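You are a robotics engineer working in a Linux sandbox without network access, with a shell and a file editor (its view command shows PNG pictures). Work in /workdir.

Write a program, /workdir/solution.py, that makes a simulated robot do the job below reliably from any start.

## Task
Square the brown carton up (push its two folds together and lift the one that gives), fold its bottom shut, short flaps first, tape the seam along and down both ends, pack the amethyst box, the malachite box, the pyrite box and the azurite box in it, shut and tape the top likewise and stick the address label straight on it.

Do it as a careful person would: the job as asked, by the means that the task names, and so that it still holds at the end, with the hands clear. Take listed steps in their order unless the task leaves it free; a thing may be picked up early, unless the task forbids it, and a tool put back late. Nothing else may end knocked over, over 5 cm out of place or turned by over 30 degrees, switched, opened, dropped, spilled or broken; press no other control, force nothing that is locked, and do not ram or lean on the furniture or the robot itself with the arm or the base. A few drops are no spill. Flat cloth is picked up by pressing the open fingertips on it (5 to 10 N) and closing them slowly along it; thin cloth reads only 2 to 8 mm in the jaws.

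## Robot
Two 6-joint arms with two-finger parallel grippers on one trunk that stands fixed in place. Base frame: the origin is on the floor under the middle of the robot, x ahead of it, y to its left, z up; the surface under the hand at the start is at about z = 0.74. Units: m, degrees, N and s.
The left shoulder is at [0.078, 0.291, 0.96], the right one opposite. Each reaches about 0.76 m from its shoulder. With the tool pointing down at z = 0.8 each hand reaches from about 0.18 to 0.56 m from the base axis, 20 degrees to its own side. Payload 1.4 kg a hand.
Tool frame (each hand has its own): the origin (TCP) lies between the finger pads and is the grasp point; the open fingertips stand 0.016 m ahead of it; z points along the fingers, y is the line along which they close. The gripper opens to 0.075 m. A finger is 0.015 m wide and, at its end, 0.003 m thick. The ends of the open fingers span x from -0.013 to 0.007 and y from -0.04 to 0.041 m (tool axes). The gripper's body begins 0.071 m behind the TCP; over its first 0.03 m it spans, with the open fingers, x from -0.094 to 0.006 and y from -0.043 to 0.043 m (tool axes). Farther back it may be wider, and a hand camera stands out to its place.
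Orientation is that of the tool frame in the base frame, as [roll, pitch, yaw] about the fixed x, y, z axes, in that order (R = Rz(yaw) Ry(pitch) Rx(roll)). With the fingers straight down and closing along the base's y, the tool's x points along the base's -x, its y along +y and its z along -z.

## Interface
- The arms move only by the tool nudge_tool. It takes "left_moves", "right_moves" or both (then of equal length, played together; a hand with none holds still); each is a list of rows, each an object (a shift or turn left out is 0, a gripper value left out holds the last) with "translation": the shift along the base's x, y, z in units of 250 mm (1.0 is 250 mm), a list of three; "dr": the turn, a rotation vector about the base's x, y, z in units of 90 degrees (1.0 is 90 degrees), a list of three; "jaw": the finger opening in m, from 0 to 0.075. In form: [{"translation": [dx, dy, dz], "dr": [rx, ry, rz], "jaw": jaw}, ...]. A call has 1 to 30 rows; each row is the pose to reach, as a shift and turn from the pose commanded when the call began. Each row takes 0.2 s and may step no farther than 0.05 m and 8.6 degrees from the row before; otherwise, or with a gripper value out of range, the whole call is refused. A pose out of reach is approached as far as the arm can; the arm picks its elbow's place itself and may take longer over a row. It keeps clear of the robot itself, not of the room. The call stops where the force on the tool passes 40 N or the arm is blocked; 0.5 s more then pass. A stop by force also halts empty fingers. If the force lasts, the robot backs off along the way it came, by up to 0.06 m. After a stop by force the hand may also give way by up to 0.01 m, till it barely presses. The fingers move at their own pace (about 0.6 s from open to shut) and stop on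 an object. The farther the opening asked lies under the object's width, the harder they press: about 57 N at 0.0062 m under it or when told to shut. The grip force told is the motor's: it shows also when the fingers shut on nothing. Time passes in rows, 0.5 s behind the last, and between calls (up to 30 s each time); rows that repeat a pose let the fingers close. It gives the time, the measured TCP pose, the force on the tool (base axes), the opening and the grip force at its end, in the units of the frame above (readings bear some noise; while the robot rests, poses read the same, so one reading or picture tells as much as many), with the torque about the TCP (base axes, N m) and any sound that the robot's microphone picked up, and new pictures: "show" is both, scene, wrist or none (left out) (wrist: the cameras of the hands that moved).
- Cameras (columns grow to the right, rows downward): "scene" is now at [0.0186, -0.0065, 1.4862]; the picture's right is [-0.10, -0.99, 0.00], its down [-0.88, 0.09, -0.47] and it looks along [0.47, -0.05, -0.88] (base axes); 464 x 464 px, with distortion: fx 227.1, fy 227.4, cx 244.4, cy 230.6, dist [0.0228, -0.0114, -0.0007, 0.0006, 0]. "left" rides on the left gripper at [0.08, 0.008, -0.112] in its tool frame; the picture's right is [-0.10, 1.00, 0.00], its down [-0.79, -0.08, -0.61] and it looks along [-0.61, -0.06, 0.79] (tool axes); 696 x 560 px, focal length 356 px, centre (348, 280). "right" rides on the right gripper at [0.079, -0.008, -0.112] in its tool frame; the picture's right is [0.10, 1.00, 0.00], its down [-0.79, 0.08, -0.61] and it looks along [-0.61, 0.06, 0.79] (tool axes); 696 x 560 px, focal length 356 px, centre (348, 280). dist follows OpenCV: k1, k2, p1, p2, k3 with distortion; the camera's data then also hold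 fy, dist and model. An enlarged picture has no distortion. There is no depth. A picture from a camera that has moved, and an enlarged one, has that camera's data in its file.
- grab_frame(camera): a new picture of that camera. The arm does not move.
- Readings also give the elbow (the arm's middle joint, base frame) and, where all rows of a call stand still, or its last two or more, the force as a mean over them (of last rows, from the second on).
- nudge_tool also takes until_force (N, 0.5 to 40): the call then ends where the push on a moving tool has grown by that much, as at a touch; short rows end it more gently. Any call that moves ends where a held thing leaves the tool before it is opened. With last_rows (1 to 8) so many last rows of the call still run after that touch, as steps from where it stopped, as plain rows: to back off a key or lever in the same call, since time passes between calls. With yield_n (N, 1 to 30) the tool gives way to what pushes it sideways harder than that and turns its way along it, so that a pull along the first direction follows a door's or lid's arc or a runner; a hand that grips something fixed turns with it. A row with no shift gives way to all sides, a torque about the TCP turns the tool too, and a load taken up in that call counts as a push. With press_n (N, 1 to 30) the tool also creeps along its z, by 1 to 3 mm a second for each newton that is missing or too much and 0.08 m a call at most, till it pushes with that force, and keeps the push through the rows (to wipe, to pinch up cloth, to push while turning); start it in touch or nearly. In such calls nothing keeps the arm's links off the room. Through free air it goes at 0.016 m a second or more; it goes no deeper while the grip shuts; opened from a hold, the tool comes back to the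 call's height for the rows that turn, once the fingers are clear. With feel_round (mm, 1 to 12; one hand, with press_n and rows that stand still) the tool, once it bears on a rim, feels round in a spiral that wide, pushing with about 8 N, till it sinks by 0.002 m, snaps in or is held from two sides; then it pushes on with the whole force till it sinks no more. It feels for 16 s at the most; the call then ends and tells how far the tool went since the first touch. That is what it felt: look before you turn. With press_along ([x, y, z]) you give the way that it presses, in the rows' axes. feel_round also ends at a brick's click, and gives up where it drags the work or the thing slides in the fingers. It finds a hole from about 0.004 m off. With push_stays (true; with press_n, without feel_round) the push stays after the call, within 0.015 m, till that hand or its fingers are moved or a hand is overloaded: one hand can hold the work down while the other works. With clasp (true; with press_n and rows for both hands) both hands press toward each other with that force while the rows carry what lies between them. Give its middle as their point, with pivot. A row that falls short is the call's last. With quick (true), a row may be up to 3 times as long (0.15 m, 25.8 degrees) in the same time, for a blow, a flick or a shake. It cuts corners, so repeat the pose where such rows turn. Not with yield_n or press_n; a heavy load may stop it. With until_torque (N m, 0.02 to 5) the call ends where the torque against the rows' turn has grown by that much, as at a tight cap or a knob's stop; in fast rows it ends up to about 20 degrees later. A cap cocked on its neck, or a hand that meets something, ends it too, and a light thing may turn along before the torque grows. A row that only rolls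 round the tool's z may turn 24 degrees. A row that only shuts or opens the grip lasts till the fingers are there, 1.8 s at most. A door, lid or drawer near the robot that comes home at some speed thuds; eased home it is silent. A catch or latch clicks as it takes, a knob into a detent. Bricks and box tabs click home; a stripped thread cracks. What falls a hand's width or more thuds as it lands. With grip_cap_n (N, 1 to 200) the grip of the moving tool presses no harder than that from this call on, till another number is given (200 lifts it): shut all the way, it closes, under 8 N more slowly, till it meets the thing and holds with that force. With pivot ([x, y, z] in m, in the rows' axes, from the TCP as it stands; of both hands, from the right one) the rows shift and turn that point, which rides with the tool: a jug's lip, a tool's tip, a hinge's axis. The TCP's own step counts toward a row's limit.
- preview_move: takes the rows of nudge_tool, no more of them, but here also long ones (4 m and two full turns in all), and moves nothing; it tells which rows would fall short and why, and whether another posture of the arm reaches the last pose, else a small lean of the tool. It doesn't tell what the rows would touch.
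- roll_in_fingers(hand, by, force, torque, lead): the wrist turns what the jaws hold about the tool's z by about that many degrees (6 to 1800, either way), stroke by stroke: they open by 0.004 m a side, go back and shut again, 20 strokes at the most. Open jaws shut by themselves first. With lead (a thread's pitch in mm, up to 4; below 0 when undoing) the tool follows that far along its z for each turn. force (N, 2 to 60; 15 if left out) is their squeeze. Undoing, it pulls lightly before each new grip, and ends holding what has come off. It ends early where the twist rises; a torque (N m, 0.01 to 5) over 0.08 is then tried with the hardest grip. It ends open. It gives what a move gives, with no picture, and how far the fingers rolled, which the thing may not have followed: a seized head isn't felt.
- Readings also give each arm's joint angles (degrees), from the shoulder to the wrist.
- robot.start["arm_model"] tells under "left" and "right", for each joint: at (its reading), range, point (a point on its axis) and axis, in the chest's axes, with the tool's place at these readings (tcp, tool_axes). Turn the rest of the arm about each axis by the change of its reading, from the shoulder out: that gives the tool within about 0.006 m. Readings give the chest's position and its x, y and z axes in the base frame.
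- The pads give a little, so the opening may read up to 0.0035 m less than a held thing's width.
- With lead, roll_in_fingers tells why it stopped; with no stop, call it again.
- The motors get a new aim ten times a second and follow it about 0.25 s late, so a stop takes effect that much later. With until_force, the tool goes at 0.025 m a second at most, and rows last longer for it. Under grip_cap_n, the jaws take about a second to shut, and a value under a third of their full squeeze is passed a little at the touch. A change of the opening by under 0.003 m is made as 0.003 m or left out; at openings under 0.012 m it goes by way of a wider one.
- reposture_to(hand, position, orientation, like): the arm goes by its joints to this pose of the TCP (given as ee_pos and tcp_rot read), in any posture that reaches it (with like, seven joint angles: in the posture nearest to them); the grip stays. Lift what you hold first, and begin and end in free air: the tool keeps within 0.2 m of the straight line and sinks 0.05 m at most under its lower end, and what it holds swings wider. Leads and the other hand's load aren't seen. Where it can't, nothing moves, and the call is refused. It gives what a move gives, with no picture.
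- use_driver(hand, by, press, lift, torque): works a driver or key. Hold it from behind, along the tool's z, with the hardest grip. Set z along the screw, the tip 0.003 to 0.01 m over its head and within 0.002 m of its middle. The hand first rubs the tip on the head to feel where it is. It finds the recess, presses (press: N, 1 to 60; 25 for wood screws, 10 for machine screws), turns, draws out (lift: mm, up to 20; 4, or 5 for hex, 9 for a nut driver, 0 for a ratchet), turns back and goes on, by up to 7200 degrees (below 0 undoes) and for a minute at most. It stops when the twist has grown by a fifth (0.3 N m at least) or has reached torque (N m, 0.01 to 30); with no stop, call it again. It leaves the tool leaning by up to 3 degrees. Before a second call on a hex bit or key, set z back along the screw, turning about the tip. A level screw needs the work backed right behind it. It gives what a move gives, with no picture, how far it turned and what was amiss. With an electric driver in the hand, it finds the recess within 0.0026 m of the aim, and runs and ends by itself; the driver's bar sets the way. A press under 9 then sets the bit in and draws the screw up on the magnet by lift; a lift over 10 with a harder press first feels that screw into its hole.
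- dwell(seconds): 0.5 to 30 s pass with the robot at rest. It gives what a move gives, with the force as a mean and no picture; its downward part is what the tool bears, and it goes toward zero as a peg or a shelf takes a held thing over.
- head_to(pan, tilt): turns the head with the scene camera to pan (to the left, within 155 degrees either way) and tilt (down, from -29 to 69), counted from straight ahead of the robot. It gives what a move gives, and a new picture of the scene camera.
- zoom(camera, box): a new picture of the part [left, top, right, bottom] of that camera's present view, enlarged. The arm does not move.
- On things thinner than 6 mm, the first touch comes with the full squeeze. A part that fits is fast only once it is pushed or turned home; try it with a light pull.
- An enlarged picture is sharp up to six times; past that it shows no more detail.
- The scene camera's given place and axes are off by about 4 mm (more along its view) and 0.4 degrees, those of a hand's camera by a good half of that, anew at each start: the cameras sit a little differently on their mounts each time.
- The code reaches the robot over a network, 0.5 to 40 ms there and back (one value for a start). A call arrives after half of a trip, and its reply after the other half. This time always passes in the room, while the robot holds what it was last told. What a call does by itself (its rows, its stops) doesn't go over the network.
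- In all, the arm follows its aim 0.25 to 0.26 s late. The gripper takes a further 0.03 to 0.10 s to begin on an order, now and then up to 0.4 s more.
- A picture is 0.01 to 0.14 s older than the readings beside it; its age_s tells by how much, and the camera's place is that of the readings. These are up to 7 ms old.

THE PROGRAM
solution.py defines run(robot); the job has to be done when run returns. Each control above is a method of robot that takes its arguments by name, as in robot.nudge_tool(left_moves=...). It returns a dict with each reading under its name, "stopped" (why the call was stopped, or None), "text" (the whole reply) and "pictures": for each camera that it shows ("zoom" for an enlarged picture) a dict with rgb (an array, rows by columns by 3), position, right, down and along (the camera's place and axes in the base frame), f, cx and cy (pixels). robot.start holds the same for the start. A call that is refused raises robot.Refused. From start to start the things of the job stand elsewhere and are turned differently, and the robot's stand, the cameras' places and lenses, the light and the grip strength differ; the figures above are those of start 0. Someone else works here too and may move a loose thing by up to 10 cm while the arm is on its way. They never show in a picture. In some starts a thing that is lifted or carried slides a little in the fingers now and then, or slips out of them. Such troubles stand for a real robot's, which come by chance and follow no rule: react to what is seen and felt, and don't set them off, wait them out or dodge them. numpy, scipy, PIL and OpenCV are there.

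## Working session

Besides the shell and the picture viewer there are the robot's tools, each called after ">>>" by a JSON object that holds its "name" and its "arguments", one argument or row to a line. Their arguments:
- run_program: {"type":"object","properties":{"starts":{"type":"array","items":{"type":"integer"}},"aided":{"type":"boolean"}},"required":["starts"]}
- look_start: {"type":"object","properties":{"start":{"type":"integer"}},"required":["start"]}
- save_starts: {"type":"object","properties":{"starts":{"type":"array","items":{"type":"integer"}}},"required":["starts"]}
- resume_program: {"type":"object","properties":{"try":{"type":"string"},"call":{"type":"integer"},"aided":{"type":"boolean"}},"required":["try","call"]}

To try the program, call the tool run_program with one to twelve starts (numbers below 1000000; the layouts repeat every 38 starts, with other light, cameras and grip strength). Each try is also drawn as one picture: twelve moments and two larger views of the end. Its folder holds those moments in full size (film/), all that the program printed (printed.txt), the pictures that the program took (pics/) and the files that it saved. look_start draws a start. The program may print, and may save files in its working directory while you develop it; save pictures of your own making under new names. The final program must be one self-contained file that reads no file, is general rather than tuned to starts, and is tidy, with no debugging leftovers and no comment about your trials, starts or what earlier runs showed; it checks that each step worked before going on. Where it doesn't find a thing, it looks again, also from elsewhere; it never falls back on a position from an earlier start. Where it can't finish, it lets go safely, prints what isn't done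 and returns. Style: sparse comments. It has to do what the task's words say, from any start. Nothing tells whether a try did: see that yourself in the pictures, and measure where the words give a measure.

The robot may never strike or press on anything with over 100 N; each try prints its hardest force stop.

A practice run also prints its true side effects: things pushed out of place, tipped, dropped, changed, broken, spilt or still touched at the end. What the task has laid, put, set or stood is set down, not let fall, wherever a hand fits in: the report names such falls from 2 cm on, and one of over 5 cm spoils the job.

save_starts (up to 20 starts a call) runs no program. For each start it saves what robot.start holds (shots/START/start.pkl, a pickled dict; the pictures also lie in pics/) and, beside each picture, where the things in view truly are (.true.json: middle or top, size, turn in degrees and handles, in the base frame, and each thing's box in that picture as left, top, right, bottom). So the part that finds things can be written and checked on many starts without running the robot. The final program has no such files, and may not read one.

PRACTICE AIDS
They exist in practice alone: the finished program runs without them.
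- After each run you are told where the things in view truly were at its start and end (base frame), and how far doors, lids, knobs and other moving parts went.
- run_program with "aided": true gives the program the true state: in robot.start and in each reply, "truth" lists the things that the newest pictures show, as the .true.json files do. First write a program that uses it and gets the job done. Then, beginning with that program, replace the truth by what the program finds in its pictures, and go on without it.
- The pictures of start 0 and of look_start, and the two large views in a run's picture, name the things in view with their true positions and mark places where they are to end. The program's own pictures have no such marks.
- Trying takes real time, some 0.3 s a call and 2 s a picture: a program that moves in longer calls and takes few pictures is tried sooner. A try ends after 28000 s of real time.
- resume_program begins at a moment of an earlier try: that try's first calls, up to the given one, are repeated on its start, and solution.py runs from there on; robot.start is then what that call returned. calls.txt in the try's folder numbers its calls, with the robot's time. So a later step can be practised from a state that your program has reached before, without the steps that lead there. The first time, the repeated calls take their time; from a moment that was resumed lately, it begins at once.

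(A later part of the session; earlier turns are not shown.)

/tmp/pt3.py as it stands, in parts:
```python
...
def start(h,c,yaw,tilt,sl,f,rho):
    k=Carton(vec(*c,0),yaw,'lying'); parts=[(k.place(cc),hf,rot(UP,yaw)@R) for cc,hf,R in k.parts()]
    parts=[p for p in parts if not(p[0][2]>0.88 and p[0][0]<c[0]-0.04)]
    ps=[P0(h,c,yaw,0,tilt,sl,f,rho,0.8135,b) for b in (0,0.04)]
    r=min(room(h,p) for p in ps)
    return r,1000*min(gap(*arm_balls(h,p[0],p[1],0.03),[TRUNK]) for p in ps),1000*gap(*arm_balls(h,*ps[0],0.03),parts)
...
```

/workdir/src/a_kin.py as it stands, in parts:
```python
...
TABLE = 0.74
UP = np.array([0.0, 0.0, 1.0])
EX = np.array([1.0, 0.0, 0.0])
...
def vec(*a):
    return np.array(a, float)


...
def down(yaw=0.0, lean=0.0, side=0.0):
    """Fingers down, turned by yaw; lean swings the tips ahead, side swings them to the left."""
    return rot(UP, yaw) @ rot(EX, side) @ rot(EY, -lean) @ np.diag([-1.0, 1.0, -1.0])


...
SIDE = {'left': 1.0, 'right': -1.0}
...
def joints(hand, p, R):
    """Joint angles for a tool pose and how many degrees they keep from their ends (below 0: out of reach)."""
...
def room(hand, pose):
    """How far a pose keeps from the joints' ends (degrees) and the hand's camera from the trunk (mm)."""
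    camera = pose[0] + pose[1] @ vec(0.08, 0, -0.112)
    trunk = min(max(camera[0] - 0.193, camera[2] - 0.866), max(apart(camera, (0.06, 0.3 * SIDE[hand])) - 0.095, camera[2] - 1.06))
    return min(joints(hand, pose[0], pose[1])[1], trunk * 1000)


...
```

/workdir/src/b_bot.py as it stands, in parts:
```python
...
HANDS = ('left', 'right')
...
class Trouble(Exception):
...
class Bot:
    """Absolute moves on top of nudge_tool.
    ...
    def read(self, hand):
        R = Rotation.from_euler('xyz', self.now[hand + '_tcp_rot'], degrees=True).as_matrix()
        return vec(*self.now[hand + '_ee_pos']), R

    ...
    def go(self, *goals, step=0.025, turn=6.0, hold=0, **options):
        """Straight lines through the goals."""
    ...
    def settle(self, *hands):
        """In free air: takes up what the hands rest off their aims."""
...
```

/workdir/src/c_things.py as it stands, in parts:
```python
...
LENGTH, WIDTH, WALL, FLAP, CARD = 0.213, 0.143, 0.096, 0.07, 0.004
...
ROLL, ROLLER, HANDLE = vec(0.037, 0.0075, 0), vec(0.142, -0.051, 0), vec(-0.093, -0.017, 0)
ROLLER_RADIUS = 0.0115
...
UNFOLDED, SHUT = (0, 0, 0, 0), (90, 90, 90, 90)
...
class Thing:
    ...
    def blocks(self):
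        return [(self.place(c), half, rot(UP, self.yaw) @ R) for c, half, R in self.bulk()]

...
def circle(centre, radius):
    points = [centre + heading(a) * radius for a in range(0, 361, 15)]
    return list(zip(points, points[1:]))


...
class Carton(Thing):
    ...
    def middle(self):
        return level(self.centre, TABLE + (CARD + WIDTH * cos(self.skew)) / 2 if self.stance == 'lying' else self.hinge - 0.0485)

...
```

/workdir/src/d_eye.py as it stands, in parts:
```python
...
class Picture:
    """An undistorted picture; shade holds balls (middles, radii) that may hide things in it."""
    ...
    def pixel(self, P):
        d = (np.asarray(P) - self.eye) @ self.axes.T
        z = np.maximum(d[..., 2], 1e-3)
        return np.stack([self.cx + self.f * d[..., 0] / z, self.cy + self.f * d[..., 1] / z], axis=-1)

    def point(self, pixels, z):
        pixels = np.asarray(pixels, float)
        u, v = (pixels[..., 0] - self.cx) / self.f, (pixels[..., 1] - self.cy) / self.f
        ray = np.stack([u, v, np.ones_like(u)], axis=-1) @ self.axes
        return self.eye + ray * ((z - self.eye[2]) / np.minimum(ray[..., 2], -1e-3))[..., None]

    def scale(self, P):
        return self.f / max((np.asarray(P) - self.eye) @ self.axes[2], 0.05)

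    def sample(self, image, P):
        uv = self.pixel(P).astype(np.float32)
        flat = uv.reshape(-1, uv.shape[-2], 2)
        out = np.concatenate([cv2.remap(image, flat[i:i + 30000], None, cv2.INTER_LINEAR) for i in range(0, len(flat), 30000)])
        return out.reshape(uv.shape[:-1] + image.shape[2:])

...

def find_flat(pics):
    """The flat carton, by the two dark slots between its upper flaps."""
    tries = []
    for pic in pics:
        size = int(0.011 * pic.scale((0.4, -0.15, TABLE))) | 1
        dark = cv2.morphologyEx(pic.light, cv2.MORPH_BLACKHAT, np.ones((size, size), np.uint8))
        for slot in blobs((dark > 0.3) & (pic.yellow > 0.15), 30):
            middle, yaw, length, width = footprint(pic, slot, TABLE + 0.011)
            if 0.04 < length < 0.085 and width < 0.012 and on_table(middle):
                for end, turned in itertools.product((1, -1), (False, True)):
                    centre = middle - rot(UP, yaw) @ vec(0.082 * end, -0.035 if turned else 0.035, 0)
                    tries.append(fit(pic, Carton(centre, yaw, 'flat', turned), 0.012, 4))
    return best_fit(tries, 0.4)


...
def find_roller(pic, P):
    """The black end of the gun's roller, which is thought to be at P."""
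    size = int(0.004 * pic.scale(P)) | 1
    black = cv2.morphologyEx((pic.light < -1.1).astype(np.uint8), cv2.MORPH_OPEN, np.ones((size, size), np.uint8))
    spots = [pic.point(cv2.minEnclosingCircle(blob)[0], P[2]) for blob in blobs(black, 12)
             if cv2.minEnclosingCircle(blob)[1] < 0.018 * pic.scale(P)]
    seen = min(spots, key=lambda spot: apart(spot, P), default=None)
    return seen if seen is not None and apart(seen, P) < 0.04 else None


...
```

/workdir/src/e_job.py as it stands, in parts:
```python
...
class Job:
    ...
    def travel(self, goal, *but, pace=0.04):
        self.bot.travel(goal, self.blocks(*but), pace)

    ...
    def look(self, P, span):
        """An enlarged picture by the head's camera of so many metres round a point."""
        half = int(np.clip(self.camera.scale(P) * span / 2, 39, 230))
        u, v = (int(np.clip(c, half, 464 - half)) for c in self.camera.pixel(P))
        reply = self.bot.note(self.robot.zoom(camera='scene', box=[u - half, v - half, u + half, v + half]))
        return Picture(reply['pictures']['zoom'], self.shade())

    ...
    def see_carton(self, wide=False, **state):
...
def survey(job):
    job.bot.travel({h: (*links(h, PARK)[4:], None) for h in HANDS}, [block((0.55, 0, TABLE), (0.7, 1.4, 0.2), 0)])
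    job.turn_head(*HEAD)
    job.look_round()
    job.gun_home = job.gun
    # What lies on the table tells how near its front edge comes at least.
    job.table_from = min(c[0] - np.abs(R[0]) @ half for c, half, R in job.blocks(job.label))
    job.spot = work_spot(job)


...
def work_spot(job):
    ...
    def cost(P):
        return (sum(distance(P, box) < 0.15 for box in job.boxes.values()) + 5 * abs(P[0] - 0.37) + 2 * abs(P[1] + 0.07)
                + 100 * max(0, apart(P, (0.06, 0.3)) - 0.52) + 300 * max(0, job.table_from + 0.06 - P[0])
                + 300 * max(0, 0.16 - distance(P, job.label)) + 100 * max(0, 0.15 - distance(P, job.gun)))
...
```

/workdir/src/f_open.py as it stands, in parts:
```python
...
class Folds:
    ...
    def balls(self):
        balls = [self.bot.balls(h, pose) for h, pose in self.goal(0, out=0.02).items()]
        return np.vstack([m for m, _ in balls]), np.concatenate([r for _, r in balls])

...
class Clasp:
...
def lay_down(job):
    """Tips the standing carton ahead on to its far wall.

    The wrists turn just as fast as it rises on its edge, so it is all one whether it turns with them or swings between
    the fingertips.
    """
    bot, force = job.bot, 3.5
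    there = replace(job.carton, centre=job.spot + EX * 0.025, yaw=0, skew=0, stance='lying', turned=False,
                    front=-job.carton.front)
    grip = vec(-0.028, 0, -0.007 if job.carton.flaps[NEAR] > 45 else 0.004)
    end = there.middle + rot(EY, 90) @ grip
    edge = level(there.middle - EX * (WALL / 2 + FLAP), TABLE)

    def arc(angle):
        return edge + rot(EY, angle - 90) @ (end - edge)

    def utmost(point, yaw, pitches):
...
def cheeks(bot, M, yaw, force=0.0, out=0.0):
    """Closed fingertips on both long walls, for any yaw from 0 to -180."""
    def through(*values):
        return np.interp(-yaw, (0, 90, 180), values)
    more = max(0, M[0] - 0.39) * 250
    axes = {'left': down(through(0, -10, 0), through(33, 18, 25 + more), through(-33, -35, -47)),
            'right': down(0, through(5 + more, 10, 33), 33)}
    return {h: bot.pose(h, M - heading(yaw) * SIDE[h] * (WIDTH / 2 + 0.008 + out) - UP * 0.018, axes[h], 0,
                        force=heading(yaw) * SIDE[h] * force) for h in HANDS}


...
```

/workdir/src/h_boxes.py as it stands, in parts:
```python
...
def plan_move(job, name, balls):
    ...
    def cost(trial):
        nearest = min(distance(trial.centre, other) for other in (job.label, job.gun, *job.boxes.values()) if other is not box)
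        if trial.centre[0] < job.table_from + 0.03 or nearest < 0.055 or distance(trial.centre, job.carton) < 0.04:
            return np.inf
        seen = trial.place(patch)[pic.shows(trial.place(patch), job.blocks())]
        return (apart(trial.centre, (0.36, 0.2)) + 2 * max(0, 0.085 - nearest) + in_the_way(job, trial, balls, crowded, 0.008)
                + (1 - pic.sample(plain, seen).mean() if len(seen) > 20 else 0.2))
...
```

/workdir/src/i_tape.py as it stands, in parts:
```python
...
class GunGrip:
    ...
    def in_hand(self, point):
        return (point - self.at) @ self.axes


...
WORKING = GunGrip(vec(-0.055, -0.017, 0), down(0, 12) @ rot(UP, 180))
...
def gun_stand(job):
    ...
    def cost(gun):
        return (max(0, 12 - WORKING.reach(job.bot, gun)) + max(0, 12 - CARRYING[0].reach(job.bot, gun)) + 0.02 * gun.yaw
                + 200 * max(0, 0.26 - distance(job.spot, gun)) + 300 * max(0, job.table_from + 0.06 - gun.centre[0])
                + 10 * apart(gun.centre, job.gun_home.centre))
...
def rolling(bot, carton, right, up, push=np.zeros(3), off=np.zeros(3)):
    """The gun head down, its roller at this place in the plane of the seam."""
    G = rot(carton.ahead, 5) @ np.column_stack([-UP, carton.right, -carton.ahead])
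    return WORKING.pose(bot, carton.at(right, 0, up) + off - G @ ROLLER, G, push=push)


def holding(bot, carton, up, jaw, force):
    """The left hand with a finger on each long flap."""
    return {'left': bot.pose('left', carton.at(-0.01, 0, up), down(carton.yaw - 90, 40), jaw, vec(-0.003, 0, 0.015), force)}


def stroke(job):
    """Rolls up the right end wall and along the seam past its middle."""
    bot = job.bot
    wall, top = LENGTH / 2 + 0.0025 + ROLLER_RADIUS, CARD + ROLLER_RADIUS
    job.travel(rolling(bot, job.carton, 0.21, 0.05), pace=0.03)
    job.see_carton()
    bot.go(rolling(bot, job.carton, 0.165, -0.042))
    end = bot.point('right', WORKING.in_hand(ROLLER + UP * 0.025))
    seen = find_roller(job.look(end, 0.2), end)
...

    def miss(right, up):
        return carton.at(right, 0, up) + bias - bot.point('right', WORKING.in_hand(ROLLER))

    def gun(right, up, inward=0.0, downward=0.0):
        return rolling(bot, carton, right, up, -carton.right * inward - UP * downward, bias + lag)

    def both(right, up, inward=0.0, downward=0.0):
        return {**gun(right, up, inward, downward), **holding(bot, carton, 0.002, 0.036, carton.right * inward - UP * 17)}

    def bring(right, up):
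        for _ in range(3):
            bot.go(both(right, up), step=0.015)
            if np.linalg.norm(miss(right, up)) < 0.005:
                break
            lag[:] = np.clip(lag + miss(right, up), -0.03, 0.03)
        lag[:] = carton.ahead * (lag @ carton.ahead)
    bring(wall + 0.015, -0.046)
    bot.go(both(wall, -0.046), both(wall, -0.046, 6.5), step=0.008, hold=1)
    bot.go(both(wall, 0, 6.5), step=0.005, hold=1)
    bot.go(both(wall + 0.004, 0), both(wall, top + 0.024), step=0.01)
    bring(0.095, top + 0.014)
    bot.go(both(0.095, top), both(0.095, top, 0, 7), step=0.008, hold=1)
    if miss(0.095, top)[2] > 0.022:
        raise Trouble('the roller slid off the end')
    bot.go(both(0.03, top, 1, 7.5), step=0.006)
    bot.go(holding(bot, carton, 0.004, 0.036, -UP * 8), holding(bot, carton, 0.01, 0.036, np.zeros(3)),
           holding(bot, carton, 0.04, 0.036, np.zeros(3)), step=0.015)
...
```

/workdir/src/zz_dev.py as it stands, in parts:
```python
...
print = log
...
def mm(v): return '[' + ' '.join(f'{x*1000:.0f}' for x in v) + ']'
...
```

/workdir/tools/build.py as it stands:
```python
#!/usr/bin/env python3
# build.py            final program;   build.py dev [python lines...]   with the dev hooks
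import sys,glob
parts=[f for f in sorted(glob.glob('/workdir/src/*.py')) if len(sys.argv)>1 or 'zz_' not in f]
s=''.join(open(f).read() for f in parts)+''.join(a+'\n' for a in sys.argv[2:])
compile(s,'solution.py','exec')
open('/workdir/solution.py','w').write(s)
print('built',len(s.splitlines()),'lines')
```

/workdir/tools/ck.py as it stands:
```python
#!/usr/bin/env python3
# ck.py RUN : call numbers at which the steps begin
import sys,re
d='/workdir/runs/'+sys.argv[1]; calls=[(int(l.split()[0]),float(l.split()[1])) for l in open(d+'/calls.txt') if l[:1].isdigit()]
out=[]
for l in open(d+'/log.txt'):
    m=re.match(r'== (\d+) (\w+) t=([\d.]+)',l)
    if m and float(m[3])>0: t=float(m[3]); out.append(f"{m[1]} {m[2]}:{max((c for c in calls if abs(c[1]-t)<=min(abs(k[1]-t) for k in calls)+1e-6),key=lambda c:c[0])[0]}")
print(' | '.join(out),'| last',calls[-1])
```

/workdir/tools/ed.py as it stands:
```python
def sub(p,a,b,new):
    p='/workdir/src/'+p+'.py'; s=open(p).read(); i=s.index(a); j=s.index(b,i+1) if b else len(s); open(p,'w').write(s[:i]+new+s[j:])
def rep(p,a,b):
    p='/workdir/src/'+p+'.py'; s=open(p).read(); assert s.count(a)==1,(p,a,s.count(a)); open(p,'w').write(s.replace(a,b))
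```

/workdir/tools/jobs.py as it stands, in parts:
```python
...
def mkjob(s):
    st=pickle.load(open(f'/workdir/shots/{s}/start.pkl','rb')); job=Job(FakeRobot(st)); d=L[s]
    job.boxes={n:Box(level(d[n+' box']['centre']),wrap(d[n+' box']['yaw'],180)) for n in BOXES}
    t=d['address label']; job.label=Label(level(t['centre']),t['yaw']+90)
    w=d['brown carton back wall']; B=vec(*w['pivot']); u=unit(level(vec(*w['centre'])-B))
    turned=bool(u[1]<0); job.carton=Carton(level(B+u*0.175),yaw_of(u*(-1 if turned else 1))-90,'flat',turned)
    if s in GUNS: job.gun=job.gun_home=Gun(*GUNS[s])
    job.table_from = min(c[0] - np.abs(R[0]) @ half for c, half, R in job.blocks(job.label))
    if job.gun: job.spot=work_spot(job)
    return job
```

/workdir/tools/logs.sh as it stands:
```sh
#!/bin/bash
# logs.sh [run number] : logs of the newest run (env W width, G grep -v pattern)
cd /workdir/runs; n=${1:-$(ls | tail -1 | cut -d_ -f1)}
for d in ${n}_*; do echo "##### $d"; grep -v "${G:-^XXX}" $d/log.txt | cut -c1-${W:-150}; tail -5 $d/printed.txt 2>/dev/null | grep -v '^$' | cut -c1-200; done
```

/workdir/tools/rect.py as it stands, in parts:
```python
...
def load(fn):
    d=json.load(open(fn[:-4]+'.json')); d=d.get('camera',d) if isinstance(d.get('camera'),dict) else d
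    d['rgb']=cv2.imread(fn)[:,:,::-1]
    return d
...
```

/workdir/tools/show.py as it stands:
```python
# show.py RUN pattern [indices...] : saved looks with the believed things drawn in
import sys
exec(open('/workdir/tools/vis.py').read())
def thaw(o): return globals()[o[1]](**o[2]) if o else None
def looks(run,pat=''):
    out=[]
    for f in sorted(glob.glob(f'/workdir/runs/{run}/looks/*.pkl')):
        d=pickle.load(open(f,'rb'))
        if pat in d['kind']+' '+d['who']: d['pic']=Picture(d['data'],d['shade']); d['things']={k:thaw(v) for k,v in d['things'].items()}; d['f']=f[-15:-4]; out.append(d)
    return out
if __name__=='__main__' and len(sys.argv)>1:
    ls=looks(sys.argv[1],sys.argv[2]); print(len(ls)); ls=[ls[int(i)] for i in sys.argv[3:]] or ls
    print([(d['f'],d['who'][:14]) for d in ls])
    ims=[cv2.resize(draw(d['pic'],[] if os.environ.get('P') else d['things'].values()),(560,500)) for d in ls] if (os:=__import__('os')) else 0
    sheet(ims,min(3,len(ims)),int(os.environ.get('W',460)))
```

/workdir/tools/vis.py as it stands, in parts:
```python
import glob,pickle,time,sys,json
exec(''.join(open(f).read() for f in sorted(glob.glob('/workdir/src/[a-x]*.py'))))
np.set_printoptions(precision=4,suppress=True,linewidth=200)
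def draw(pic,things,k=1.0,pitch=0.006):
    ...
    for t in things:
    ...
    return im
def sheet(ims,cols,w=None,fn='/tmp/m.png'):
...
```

```bash
cd /workdir && sed -i "s/def thaw(o): return globals()\[o\[1\]\](\*\*o\[2\]) if o else None/def thaw(o): return globals()[o[1]](**{k:v for k,v in o[2].items() if k!='swing'}) if o else None/" tools/show.py && python3 - <<'E'
import sys; sys.argv=sys.argv[:1]
exec(open('tools/show.py').read())
import os
for run in sorted(os.listdir('runs'))[-4:]:
    for d in looks(run,'scene stroke'):
        if d['who'].startswith('stroke'):
            pic=d['pic']; 
            grey=(np.abs(pic.yellow)<0.25)&(np.abs(pic.red)<0.2)
            c=pic.light[150:330,150:330]; g=grey[150:330,150:330]
            e=cv2.erode(np.where(g,-c,0).astype(np.float32),np.ones((13,13)))
            v,u=np.unravel_index(e.argmax(),e.shape); v+=150;u+=150
            o=cv2.erode(np.where(~g,-c,0).astype(np.float32),np.ones((9,9))).max()
            print(run,u,v,pic.light[v,u].round(2),pic.red[v,u].round(2),pic.yellow[v,u].round(2),'darkest coloured',-o.round(2))
class B:
    offset={h:np.zeros(3) for h in HANDS}; load={h:() for h in HANDS}
    pose=Bot.pose; balls=Bot.balls
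    def width(s,h): return 0
b=B()
for x,y in ((0.34,-0.14),(0.37,-0.07),(0.44,0),(0.34,0)):
  for lean,side in ((33,33),(22,33),(15,33),(15,25),(8,30)):
    M=vec(x,y,0.839); out=[]
    for h,s in SIDE.items():
        p=b.pose(h,M-EX*0.105-UP*0.018,down(0,lean,-side*s),0); o='right' if h=='left' else 'left'
        q=b.pose(o,M+EX*0.08-UP*0.018,down(0,5,33) if o=='right' else down(0,25,-47),0)
        p2=b.pose(h,M-EX*0.08-UP*0.018,down(0,lean,-side*s),0)
        A,Bq=b.balls(h,p2),b.balls(o,q); g=(np.linalg.norm(A[0][:,None]-Bq[0][None],axis=2)-A[1][:,None]-Bq[1][None]).min()
        out.append(f"{h[0]} room {joints(h,p[0],p[1])[1]:.0f} cam {(p[0]+p[1]@vec(0.08,0,-0.112)).round(3)[[0,2]]} gap {g*1000:.0f}")
    print(x,y,lean,side,*out)
E
```

```text
090_start20 234 222 -1.57 -0.03 0.02 darkest coloured -1.58
090_start20 227 246 -1.45 0.06 0.0 darkest coloured -1.64
090_start20 150 150 0.06 0.19 0.38 darkest coloured -0.84
090_start25 234 273 -1.51 0.07 0.07 darkest coloured -1.67
090_start4 235 267 -1.19 0.08 0.11 darkest coloured -1.41
090_start4 251 260 -1.13 0.09 0.09 darkest coloured -1.49
090_start4 150 150 -0.05 0.19 0.36 darkest coloured -0.99
090_start8 263 201 -1.38 0.06 0.09 darkest coloured -1.44
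090_start8 271 217 -1.32 0.08 0.1 darkest coloured -1.6
0.34 -0.14 33 33 l room 44 cam [0.097 0.872] gap 81 r room -1 cam [0.097 0.872] gap 53
0.34 -0.14 22 33 l room 47 cam [0.111 0.893] gap 70 r room 8 cam [0.111 0.893] gap 50
0.34 -0.14 15 33 l room 50 cam [0.122 0.905] gap 63 r room 15 cam [0.122 0.905] gap 48
0.34 -0.14 15 25 l room 50 cam [0.122 0.912] gap 48 r room 19 cam [0.122 0.912] gap 41
0.34 -0.14 8 30 l room 53 cam [0.135 0.919] gap 52 r room 22 cam [0.135 0.919] gap 44
0.37 -0.07 33 33 l room 38 cam [0.127 0.872] gap 81 r room 12 cam [0.127 0.872] gap 53
0.37 -0.07 22 33 l room 43 cam [0.141 0.893] gap 70 r room 20 cam [0.141 0.893] gap 50
0.37 -0.07 15 33 l room 47 cam [0.152 0.905] gap 63 r room 25 cam [0.152 0.905] gap 48
0.37 -0.07 15 25 l room 55 cam [0.152 0.912] gap 48 r room 31 cam [0.152 0.912] gap 41
0.37 -0.07 8 30 l room 55 cam [0.165 0.919] gap 52 r room 34 cam [0.165 0.919] gap 44
0.44 0 33 33 l room 34 cam [0.197 0.872] gap 81 r room 34 cam [0.197 0.872] gap 53
0.44 0 22 33 l room 42 cam [0.211 0.893] gap 70 r room 42 cam [0.211 0.893] gap 50
0.44 0 15 33 l room 48 cam [0.222 0.905] gap 63 r room 48 cam [0.222 0.905] gap 48
0.44 0 15 25 l room 55 cam [0.222 0.912] gap 48 r room 55 cam [0.222 0.912] gap 41
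0.44 0 8 30 l room 57 cam [0.235 0.919] gap 52 r room 57 cam [0.235 0.919] gap 44
0.34 0 33 33 l room 21 cam [0.097 0.872] gap 81 r room 21 cam [0.097 0.872] gap 53
0.34 0 22 33 l room 26 cam [0.111 0.893] gap 70 r room 26 cam [0.111 0.893] gap 50
0.34 0 15 33 l room 30 cam [0.122 0.905] gap 63 r room 30 cam [0.122 0.905] gap 48
0.34 0 15 25 l room 37 cam [0.122 0.912] gap 48 r room 37 cam [0.122 0.912] gap 41
0.34 0 8 30 l room 37 cam [0.135 0.919] gap 52 r room 37 cam [0.135 0.919] gap 44
```

```bash
cd /workdir && cat exp/survey.py | head -20; ls; ls runs | cut -d_ -f1 | uniq -c | awk '$1>=5' | tr '\n' ' '; ls data 2>/dev/null | head
```

```text
def run(robot):
    b=Bot(robot)
    q=vec(-75,-15,125,62,90,-30)
    b.swing(left=links('left',q)[4:],right=links('right',q)[4:])
    r=b.note(robot.head_to(pan=-10,tilt=58))
    out={'scene':r['pictures']['scene'],'truth':r['truth'],'zooms':[],'now':{k:v for k,v in r.items() if k not in ('pictures','truth')}}
    for P in ((0.46,0.2,0.75),(0.43,-0.17,0.75),(0.43,-0.48,0.75)):
        u,v=dproj(out['scene'],P); h=78
        r=robot.zoom(camera='scene',box=[int(u-h),int(v-h),int(u+h),int(v+h)])
        out['zooms'].append((r['pictures']['zoom'],r['truth']))
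    pickle.dump(out,open('survey.pkl','wb'))
    robot.head_to(pan=150,tilt=-25)
exp
old
pics
runs
shots
solution.py
src
start0
tools
      6 086 
```

```bash
cd /workdir && ls runs | cut -d_ -f1 | uniq -c | awk '{printf "%s:%s ",$2,$1}'; ls pics | head; ls shots | wc -l; ls shots/8 shots/8/pics; find . -name 'survey.pkl' | wc -l; python3 - <<'E'
import cv2,numpy as np
ims=[cv2.imread(f'/workdir/shots/{s}/pics/000_scene.png') for s in (8,3,14,21,30,33)]
cv2.imwrite('/tmp/m.png',np.vstack([np.hstack(ims[:3]),np.hstack(ims[3:])]))
E
```

```text
002:1 004:1 005:1 006:2 007:1 008:1 009:1 010:1 011:1 012:1 013:1 014:1 015:1 016:1 017:1 018:1 019:1 020:1 021:1 022:1 023:1 024:1 025:1 026:1 027:1 028:1 029:1 030:1 031:1 032:1 033:1 034:2 035:1 036:1 037:1 038:1 039:1 040:1 041:1 042:1 043:1 044:1 045:1 046:1 047:1 048:4 049:1 050:1 051:3 052:1 053:1 054:1 055:3 056:1 057:1 058:1 059:1 060:1 061:1 062:1 063:1 064:1 065:1 066:2 067:3 068:2 069:1 070:2 071:2 072:2 073:1 074:2 075:2 076:2 077:1 078:4 079:4 080:4 081:1 082:1 083:1 084:4 085:1 086:6 087:4 088:1 089:4 090:4 38
shots/8:
pics
start.pkl

shots/8/pics:
000_left.json
000_left.png
000_left.true.json
000_right.json
000_right.png
000_right.true.json
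000_scene.json
000_scene.png
000_scene.true.json
6
```

View /tmp/m.png

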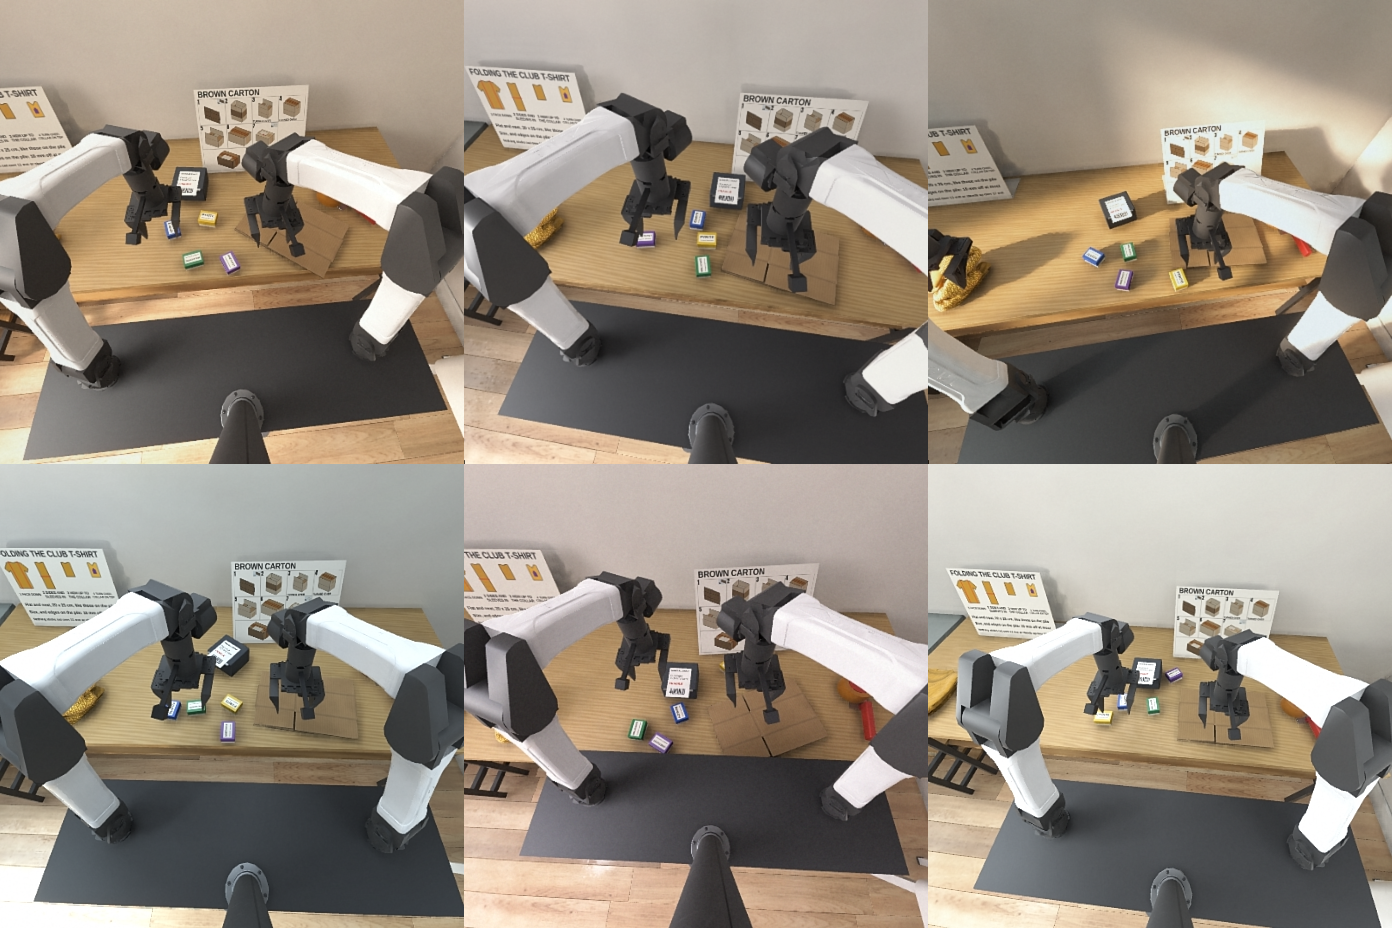

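```bash
cd /workdir && python3 - <<'E'
exec(open('tools/vis.py').read())
def edge(pic):
    xs, ys = np.arange(0.42, 0.14, -0.003), np.linspace(-0.25, 0.3, 45)
    tones = np.dstack([pic.light, pic.yellow, 2*pic.red]).astype(np.float32)
    steps=[]
    yaws=np.arange(-12,12.1,1)
    for yaw in yaws:
        grid = np.stack(np.broadcast_arrays(xs[:, None] - ys * np.tan(np.radians(yaw)), ys, TABLE), axis=-1)
        t = pic.sample(tones, grid)
        steps.append(np.linalg.norm(np.median(t[4:] - t[:-4], axis=1), axis=1))
    steps=np.array(steps); best=steps.max(axis=0)
    return xs[2:-2],best,yaws[steps.argmax(axis=0)]
ims=[]
for s in range(38):
    st=pickle.load(open(f'shots/{s}/start.pkl','rb')); pic=Picture(st['pictures']['scene'])
    xs,b,y=edge(pic)
    pk=[i for i in range(1,len(b)-1) if b[i]>=b[max(0,i-3):i+4].max() and b[i]>0.07]
    i=next(i for i in pk if b[i]>0.13)
    print(s,'noise',b[:max(1,i-4)].max().round(2),[(int(xs[i]*1000),int(y[i]),float(b[i].round(2))) for i in pk[:3]])
    im=pic.rgb.astype('u1').copy()
    for yy in (-0.25,-0.1,0.05,0.2,0.3):
        u,v=pic.pixel(vec(xs[i]-yy*np.tan(np.radians(y[i])),yy,TABLE)); cv2.circle(im,(int(u),int(v)),1,(0,255,255),-1)
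    u,v=pic.pixel(vec(xs[i],0.02,TABLE)).astype(int); ims.append(im[v-30:v+30,u-90:u+90])
sheet(ims,7)
E
```

```text
0 noise 0.05 [(230, 8, 0.23000000417232513), (197, 0, 0.5799999833106995)]
1 noise 0.08 [(317, 6, 0.12999999523162842), (248, 0, 0.28999999165534973), (227, 1, 0.5699999928474426)]
2 noise 0.15 [(389, 2, 0.25999999046325684), (344, -1, 0.3799999952316284), (305, 0, 0.3799999952316284)]
3 noise 0.06 [(338, -12, 0.20000000298023224), (239, 0, 0.28999999165534973), (215, -3, 0.12999999523162842)]
4 noise 0.12 [(317, -2, 0.11999999731779099), (302, -3, 0.17000000178813934), (227, 0, 0.41999998688697815)]
5 noise 0.11 [(341, -7, 0.07999999821186066), (251, 1, 0.44999998807907104), (227, 0, 0.3100000023841858)]
6 noise 0.14 [(221, -9, 0.09000000357627869), (188, 0, 0.6000000238418579)]
7 noise 0.05 [(311, 12, 0.14000000059604645), (290, 12, 0.1899999976158142), (245, 0, 0.6600000262260437)]
8 noise 0.06 [(302, 0, 0.30000001192092896), (272, -1, 0.5199999809265137), (242, -3, 0.15000000596046448)]
9 noise 0.29 [(176, 0, 0.800000011920929)]
10 noise 0.05 [(344, 0, 0.25999999046325684), (293, -1, 0.3100000023841858), (257, -3, 0.12999999523162842)]
11 noise 0.21 [(248, 3, 0.07999999821186066), (197, 0, 0.5600000023841858)]
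12 noise 0.04 [(248, 0, 0.25), (230, 2, 0.27000001072883606), (185, 0, 0.800000011920929)]
13 noise 0.23 [(191, 0, 0.7599999904632568)]
14 noise 0.1 [(284, 2, 0.28999999165534973), (257, 1, 0.3199999928474426), (230, -2, 0.14000000059604645)]
15 noise 0.11 [(344, -12, 0.10999999940395355), (329, -3, 0.10000000149011612), (248, 0, 0.47999998927116394)]
16 noise 0.09 [(374, 6, 0.09000000357627869), (320, 7, 0.28999999165534973), (260, 12, 0.18000000715255737)]
17 noise 0.11 [(194, -1, 0.6299999952316284)]
18 noise 0.05 [(302, -2, 0.1899999976158142), (242, 0, 0.5400000214576721), (206, -3, 0.14000000059604645)]
19 noise 0.24 [(296, 12, 0.09000000357627869), (230, 9, 0.11999999731779099), (191, 0, 0.6600000262260437)]
20 noise 0.12 [(332, -1, 0.11999999731779099), (317, 0, 0.1599999964237213), (254, 0, 0.20999999344348907)]
21 noise 0.05 [(392, -10, 0.1599999964237213), (374, -9, 0.20000000298023224), (293, 0, 0.4099999964237213)]
22 noise 0.08 [(302, 0, 0.44999998807907104), (269, 0, 0.41999998688697815), (239, -3, 0.15000000596046448)]
23 noise 0.12 [(179, 0, 0.7300000190734863)]
24 noise 0.09 [(284, 1, 0.09000000357627869), (191, 0, 0.5699999928474426)]
25 noise 0.11 [(290, -3, 0.10999999940395355), (272, -2, 0.15000000596046448), (203, 0, 0.6499999761581421)]
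26 noise 0.09 [(404, -11, 0.09000000357627869), (383, 11, 0.07000000029802322), (296, 1, 0.07999999821186066)]
27 noise 0.12 [(320, 0, 0.11999999731779099), (299, 2, 0.10000000149011612), (251, 1, 0.25999999046325684)]
28 noise 0.07 [(338, 5, 0.20000000298023224), (323, 6, 0.20000000298023224), (251, 0, 0.4399999976158142)]
29 noise 0.31 [(326, -7, 0.09000000357627869), (182, 0, 0.6600000262260437)]
30 noise 0.07 [(191, 0, 0.6399999856948853)]
31 noise 0.06 [(248, 0, 0.4699999988079071), (230, 0, 0.3100000023841858), (185, -1, 0.5699999928474426)]
32 noise 0.12 [(368, -5, 0.11999999731779099), (302, 0, 0.46000000834465027), (269, -1, 0.4000000059604645)]
33 noise 0.04 [(365, -3, 0.14000000059604645), (302, 0, 0.3799999952316284), (275, 0, 0.3799999952316284)]
34 noise 0.04 [(353, 0, 0.38999998569488525), (302, 0, 0.3400000035762787), (266, -3, 0.10999999940395355)]
35 noise 0.06 [(278, 12, 0.18000000715255737), (251, 0, 0.25999999046325684), (230, -2, 0.4399999976158142)]
36 noise 0.05 [(275, 9, 0.20000000298023224), (257, 1, 0.27000001072883606), (230, 1, 0.23999999463558197)]
37 noise 0.1 [(374, 10, 0.07999999821186066), (356, 10, 0.10000000149011612), (251, 0, 0.6000000238418579)]
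```

View /tmp/m.png

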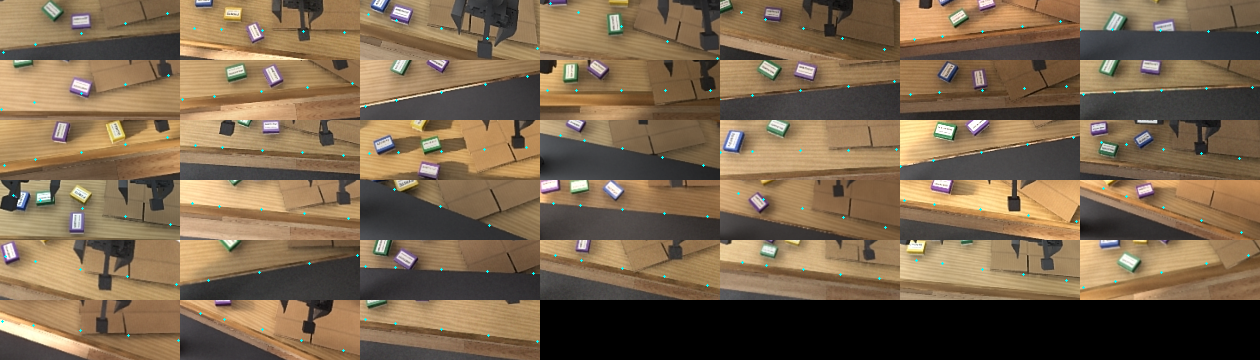

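```bash
cd /workdir && python3 - <<'E'
exec(open('tools/ed.py').read())
rep('d_eye','''def find_flat(pics):''','''def find_table_edge(pic, behind):
    """How far ahead the table begins: the first change of tone all across, coming from `behind`."""
    xs, ys = np.arange(behind, 0.15, -0.003), np.linspace(-0.24, 0.3, 45)
    tones, steps = np.dstack([pic.light, pic.yellow, 2 * pic.red]).astype(np.float32), []
    for slope in (-0.02, 0, 0.02):
        tone = pic.sample(tones, np.stack(np.broadcast_arrays(xs[:, None] + ys * slope, ys, TABLE), axis=-1))
        change = [np.median(part, axis=1) for part in np.split(tone[4:] - tone[:-4], 3, axis=1)]
        steps.append(np.linalg.norm(change, axis=2).min(axis=0))
    return next((x - 0.01 for x, step in zip(xs, np.max(steps, axis=0)) if step > 0.12), xs[-1])


def find_flat(pics):''')
rep('d_eye','''    size = int(0.004 * pic.scale(P)) | 1
    black = cv2.morphologyEx((pic.light < -1.1).astype(np.uint8), cv2.MORPH_OPEN, np.ones((size, size), np.uint8))
''','''    size = int(0.004 * pic.scale(P)) | 1
    black = (pic.light < -0.8) & (np.abs(pic.yellow) < 0.22) & (np.abs(pic.red) < 0.2)
    black = cv2.morphologyEx(black.astype(np.uint8), cv2.MORPH_OPEN, np.ones((size, size), np.uint8))
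''')
E
python3 - <<'E'
import sys; sys.argv=sys.argv[:1]
exec(open('/workdir/tools/show.py').read())
import os
out=[]
for s in range(38):
    st=pickle.load(open(f'shots/{s}/start.pkl','rb')); pic=Picture(st['pictures']['scene'])
    t=json.load(open(f'shots/{s}/pics/000_scene.true.json')); t=t if isinstance(t,list) else t['things']
    xs=[k['centre'][0] for k in t if k['name'].endswith(' box')]
    out.append(f"{s}:{find_table_edge(pic,min(xs+[0.42]))*1000:.0f}")
print(*out)
for run in sorted(os.listdir('runs'))[-40:]:
    for d in looks(run,'scene stroke'):
        if d['who'].startswith('stroke'):
            pic=d['pic']; P=pic.point((232,232),d['things']['carton'].hinge-0.045); r=find_roller(pic,P); print(run[:3],None if r is None else ((r-P)*1000).round()[:2],end=' ')
E
```

```text
0:209 1:250 2:383 3:251 4:228 5:251 6:180 7:250 8:307 9:194 10:310 11:209 12:229 13:204 14:288 15:253 16:202 17:198 18:246 19:204 20:254 21:299 22:305 23:183 24:196 25:212 26:252 27:253 28:254 29:197 30:193 31:252 32:307 33:307 34:351 35:250 36:258 37:254
080 [-22.  -1.] 081 [-18.  -2.] 082 [-20.  -1.] 082 [-17.   0.] 084 [-16.  -0.] 084 [-20.  -0.] 090 [6. 0.] 090 [-7.  1.] 090 [-9.  0.] 090 [-25.   4.] 090 [-21.  -1.] 090 [-21.  -1.] 090 [-16.  -2.] 090 [ 14. -17.] 090 [  4. -17.] 
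```

```bash
cd /workdir && python3 - <<'E'
exec(open('tools/ed.py').read())
sub('i_tape','def stroke(job):','    def miss(right, up):','''def find_bias(job, pic, end, seen):
    """What the roller is off its reading: a light touch on the seam tells its height, and the picture the rest."""
    bot, heights = job.bot, []
    for up in np.arange(0.05, -0.03, -0.007):
        bot.go(rolling(bot, job.carton, 0.05, up, off=end - seen))
        heights.append(bot.point('right', WORKING.in_hand(ROLLER))[2])
        if len(heights) > 3 and heights[-3] - heights[-1] < 0.004:
            bot.go(rolling(bot, job.carton, 0.06, up + 0.045), rolling(bot, job.carton, 0.17, up + 0.04))
            print('   touch', mm(np.array(heights) - job.carton.hinge))
            return end - pic.point(pic.pixel(seen), end[2] - heights[-1] + job.carton.hinge + CARD + ROLLER_RADIUS)
    raise Trouble('the roller does not meet the carton')


def stroke(job):
    """Rolls up the right end wall and along the seam past its middle."""
    bot = job.bot
    wall, top = LENGTH / 2 + 0.0025 + ROLLER_RADIUS, CARD + ROLLER_RADIUS
    job.travel(rolling(bot, job.carton, 0.21, 0.05), pace=0.03)
    job.see_carton()
    bot.go(rolling(bot, job.carton, 0.17, -0.03))
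    end = bot.point('right', WORKING.in_hand(ROLLER + UP * 0.025))
    pic = job.look(end, 0.2)
    seen = find_roller(pic, end)
    if seen is None:
        raise Trouble('the roller of the tape gun is not to be seen')

    job.travel(holding(bot, job.carton, 0.08, 0.075, np.zeros(3)))
    bot.settle('left')
    bot.go(*[holding(bot, job.carton, up, jaw, -UP * force) for up, jaw, force in
             ((0.04, 0.075, 0), (0.034, 0.062, 6), (0.024, 0.048, 11), (0.012, 0.038, 13), (0.002, 0.036, 17))], step=0.008, hold=1)
    job.see_carton(flaps=SHUT)
    carton, lag = job.carton, np.zeros(3)
    bot.go(rolling(bot, carton, 0.16, 0.055))
    bias = find_bias(job, pic, end, seen)
    print('   roller', mm(end - seen), mm(bias))

''')
rep('i_tape',"bot.go(both(wall, 0, 6.5), step=0.005, hold=1)","bot.go(both(wall, -0.002, 6.5), step=0.005, hold=1)")
rep('i_tape',"    bring(wall + 0.015, -0.046)\n","    bot.go(gun(wall + 0.03, -0.03))\n    bring(wall + 0.015, -0.046)\n")
rep('i_tape',"job.table_from + 0.06 - gun.centre[0]","job.table_from + 0.08 - gun.centre[0]")
rep('e_job','''    # What lies on the table tells how near its front edge comes at least.
    job.table_from = min(c[0] - np.abs(R[0]) @ half for c, half, R in job.blocks(job.label))
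''','''    nearest = min(thing.centre[0] for thing in (job.carton, *job.boxes.values()))
    job.table_from = find_table_edge(job.look((0.28, 0.03, TABLE), 0.65), min(nearest - 0.01, 0.38))
''')
rep('e_job',"job.table_from + 0.06 - P[0]","job.table_from + 0.085 - P[0]")
rep('h_boxes',"job.table_from + 0.03 or","job.table_from + 0.05 or")
rep('f_open',"centre=job.spot + EX * 0.025, yaw=0, skew=0, stance='lying', turned=False,\n                    front=-job.carton.front)",
 "centre=job.spot + EX * max(0.025, job.table_from + 0.135 - job.spot[0]), yaw=0, skew=0,\n                    stance='lying', turned=False, front=-job.carton.front)")
rep('f_open',"down(through(0, -10, 0), through(33, 18, 25 + more)","down(through(0, -10, 0), through(22, 18, 25 + more)")
rep('f_open',"through(5 + more, 10, 33)","through(5 + more, 10, 22)")
rep('a_kin',"camera[2] - 0.866), max(","camera[2] - 0.868 - 0.022 * abs(pose[1][2, 1])),\n                max(")
E
python3 tools/build.py dev; python3 tools/ck.py 090_start4;  python3 tools/ck.py 090_start20; python3 tools/ck.py 090_start8;python3 tools/ck.py 090_start25
```

```text
built 2027 lines
1 calibrate:4 | 2 square_up:15 | 3 stand_up:62 | 4 fold_shut:78 | 5 tape_end:113 | 6 turn_round:165 | 7 tape_end:184 | 8 turn_upright:222 | 9 pack:250 | 10 fold_shut:348 | 11 tape_end:423 | 12 turn_round:473 | last (478, 949.0)
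1 calibrate:5 | 2 square_up:15 | 3 stand_up:100 | 4 fold_shut:115 | 5 tape_end:152 | 6 turn_round:200 | 7 tape_end:221 | 8 turn_upright:259 | 9 pack:290 | 10 fold_shut:388 | 11 tape_end:452 | 12 turn_round:499 | last (505, 1011.1)
1 calibrate:5 | 2 square_up:16 | 3 stand_up:109 | 4 fold_shut:125 | 5 tape_end:163 | 6 turn_round:212 | 7 tape_end:232 | last (268, 550.7)
1 calibrate:6 | 2 square_up:16 | 3 stand_up:63 | 4 fold_shut:78 | 5 tape_end:113 | last (138, 280.6)
```

>>> {"name": "resume_program", "arguments": {
  "try": "090_start4",
  "call": 473,
  "aided": true
}}

```text
start 4: the program ran to its end; ended at 1148 s after 114 calls; force stops 0; side effects: none; picture: runs/091_start4/film.png
truly, at the start (base frame, m): brown carton middle [0.43, -0.035, 0.742], turned -90.0 degrees; amethyst box middle [0.335, 0.172, 0.757], turned -85.0 degrees; brown carton inside top [0.387, -0.035, 0.813], turned -90.0 degrees; malachite box middle [0.328, 0.37, 0.757], turned -53.0 degrees; pyrite box middle [0.577, 0.111, 0.757], turned 16.0 degrees; azurite box middle [0.462, 0.319, 0.757], turned -9.0 degrees; address label middle [0.56, 0.22, 0.815], turned -90.0 degrees; brown carton left bottom flap middle [0.35, 0.0, 0.748], turned to 0.0 degrees (shut 90.0, open 0.0); brown carton front bottom flap middle [0.346, -0.035, 0.742], turned to 0.0 degrees (shut 90.0, open 0.0); brown carton left wall middle [0.429, 0.0, 0.748], turned to 2.0 degrees (shut 90.0, open 0.0); brown carton back bottom flap middle [0.346, -0.175, 0.751], turned to 0.0 degrees (shut 90.0, open 0.0); brown carton back wall middle [0.43, -0.175, 0.751], turned to 178.0 degrees (shut 90.0, open 0.0); brown carton left top flap middle [0.509, 0.0, 0.748], turned to 0.0 degrees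 (shut 90.0, open 0.0); brown carton front top flap middle [0.513, -0.035, 0.742], turned to 0.0 degrees (shut 90.0, open 0.0); label feeder middle [0.586, 0.22, 0.777], turned -90.0 degrees; brown carton back top flap middle [0.513, -0.175, 0.751], turned to 0.0 degrees (shut 90.0, open 0.0)
truly, at the end (base frame, m): brown carton middle [0.443, -0.067, 0.79], turned -88.0 degrees; address label middle [0.413, -0.069, 0.84], turned -179.0 degrees; red tape gun middle [0.453, -0.4, 0.769], turned 11.0 degrees; brown carton right wall middle [0.375, -0.176, 0.79], turned to 90.0 degrees (shut 90.0, open 0.0); brown carton right top flap middle [0.374, -0.141, 0.831], turned to 94.5 degrees (shut 90.0, open 0.0)
truly, parts that move: brown carton left bottom flap turns from 90 (shut) to 0 (open) degrees: 0 at the start, 0 to 165.6 on the way, 89.7 at the end; brown carton front bottom flap turns from 90 (shut) to 0 (open) degrees: 0 at the start, -1 to 91.3 on the way, 90 at the end; brown carton left wall turns from 90 (shut) to 0 (open) degrees: 2 at the start, 2 to 135 on the way, 90 at the end; brown carton back bottom flap turns from 90 (shut) to 0 (open) degrees: 0 at the start, -12.2 to 91.2 on the way, 90 at the end; brown carton back wall turns from 90 (shut) to 0 (open) degrees: 178 at the start, 45 to 178 on the way, 90 at the end; brown carton left top flap turns from 90 (shut) to 0 (open) degrees: 0 at the start, 0 to 165.9 on the way, 100.7 at the end; brown carton front top flap turns from 90 (shut) to 0 (open) degrees: 0 at the start, 0 to 90.8 on the way, 90.7 at the end; brown carton back top flap turns from 90 (shut) to 0 (open) degrees: 0 at the start, -11.1 to 90.7 on the way, 90.6 at the end
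```

```bash
cd /workdir; W=150 tools/logs.sh
```

```text
##### 091_start4
resumed /workdir/runs/090_start4/ck_12.pkl
== 12 turn_round t=941.2
  948 see hover<turn_round<DO up[372 -68] y3 s0 sc0.48 err[0 -2] C[375 -70 790] y94 t90 W90 B?/?/90/90 T101/96/91/91
  965 see turn_round<DO up[368 -51] y12 s0 sc0.52 err  y-78 t90 W? B?/?/?/? T?/96/?/?
  971 see hover<take_by_ends<straigh up[368 -50] y12 s0 sc0.49 err[-1 -1] C[372 -53 790] y-78 t90 W90 B90/?/?/90 T101/96/91/91
  978 see straighten<turn_round<DO up[368 -68] y2 s0 sc0.44 err[-0 -2] C[371 -70 790] y-88 t90 W90 B90/?/?/90 T101/95/91/91
== 13 tape_end t=978.4
   gun 0.8 [1 -1 -5] 2
  1000 see stroke<tape_end<DO up[368 -67] y2 s0 sc0.45 err[-0 -1] C[371 -70 790] y-88 t90 W? B?/?/90/90 T101/95/91/91
  1012 see stroke<tape_end<DO up[367 -67] y3 s0 sc0.46 err[-1 -1] C[371 -70 790] y-88 t90 W90 B90/?/?/90 T101/95/91/91
   touch [49 48 40 34 27 23 24]
   roller [16 -2 0] [12 1 8]
  1077 see end_is_taped<tape_end<DO up[368 -68] y2 s0 sc0.41 err  y-88 t90 W? B?/?/?/? T?/95/?/?
   wall 0.004 -0.006 ....#################################################
   seam 0.59 0.59 0.6 0.63 0.61 0.64 0.65 0.66
== 14 return_gun t=1077.1
   gun 0.81 [8 -6 -5] -1
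== 15 stick_label t=1097.8
   label 0.87 [5 2 -5] 0
   lay 0.35 [23 -2 -10] 0
  1148 see stick_label<DO up[368 -68] y2 s0 sc0.45 err  y-88 t90 W? B?/90/?/? T?/94/?/?
   stuck ('[40 1 27]', -91)
end 1147.9  y-88 t90 W? B?/90/?/? T?/94/?/?
```

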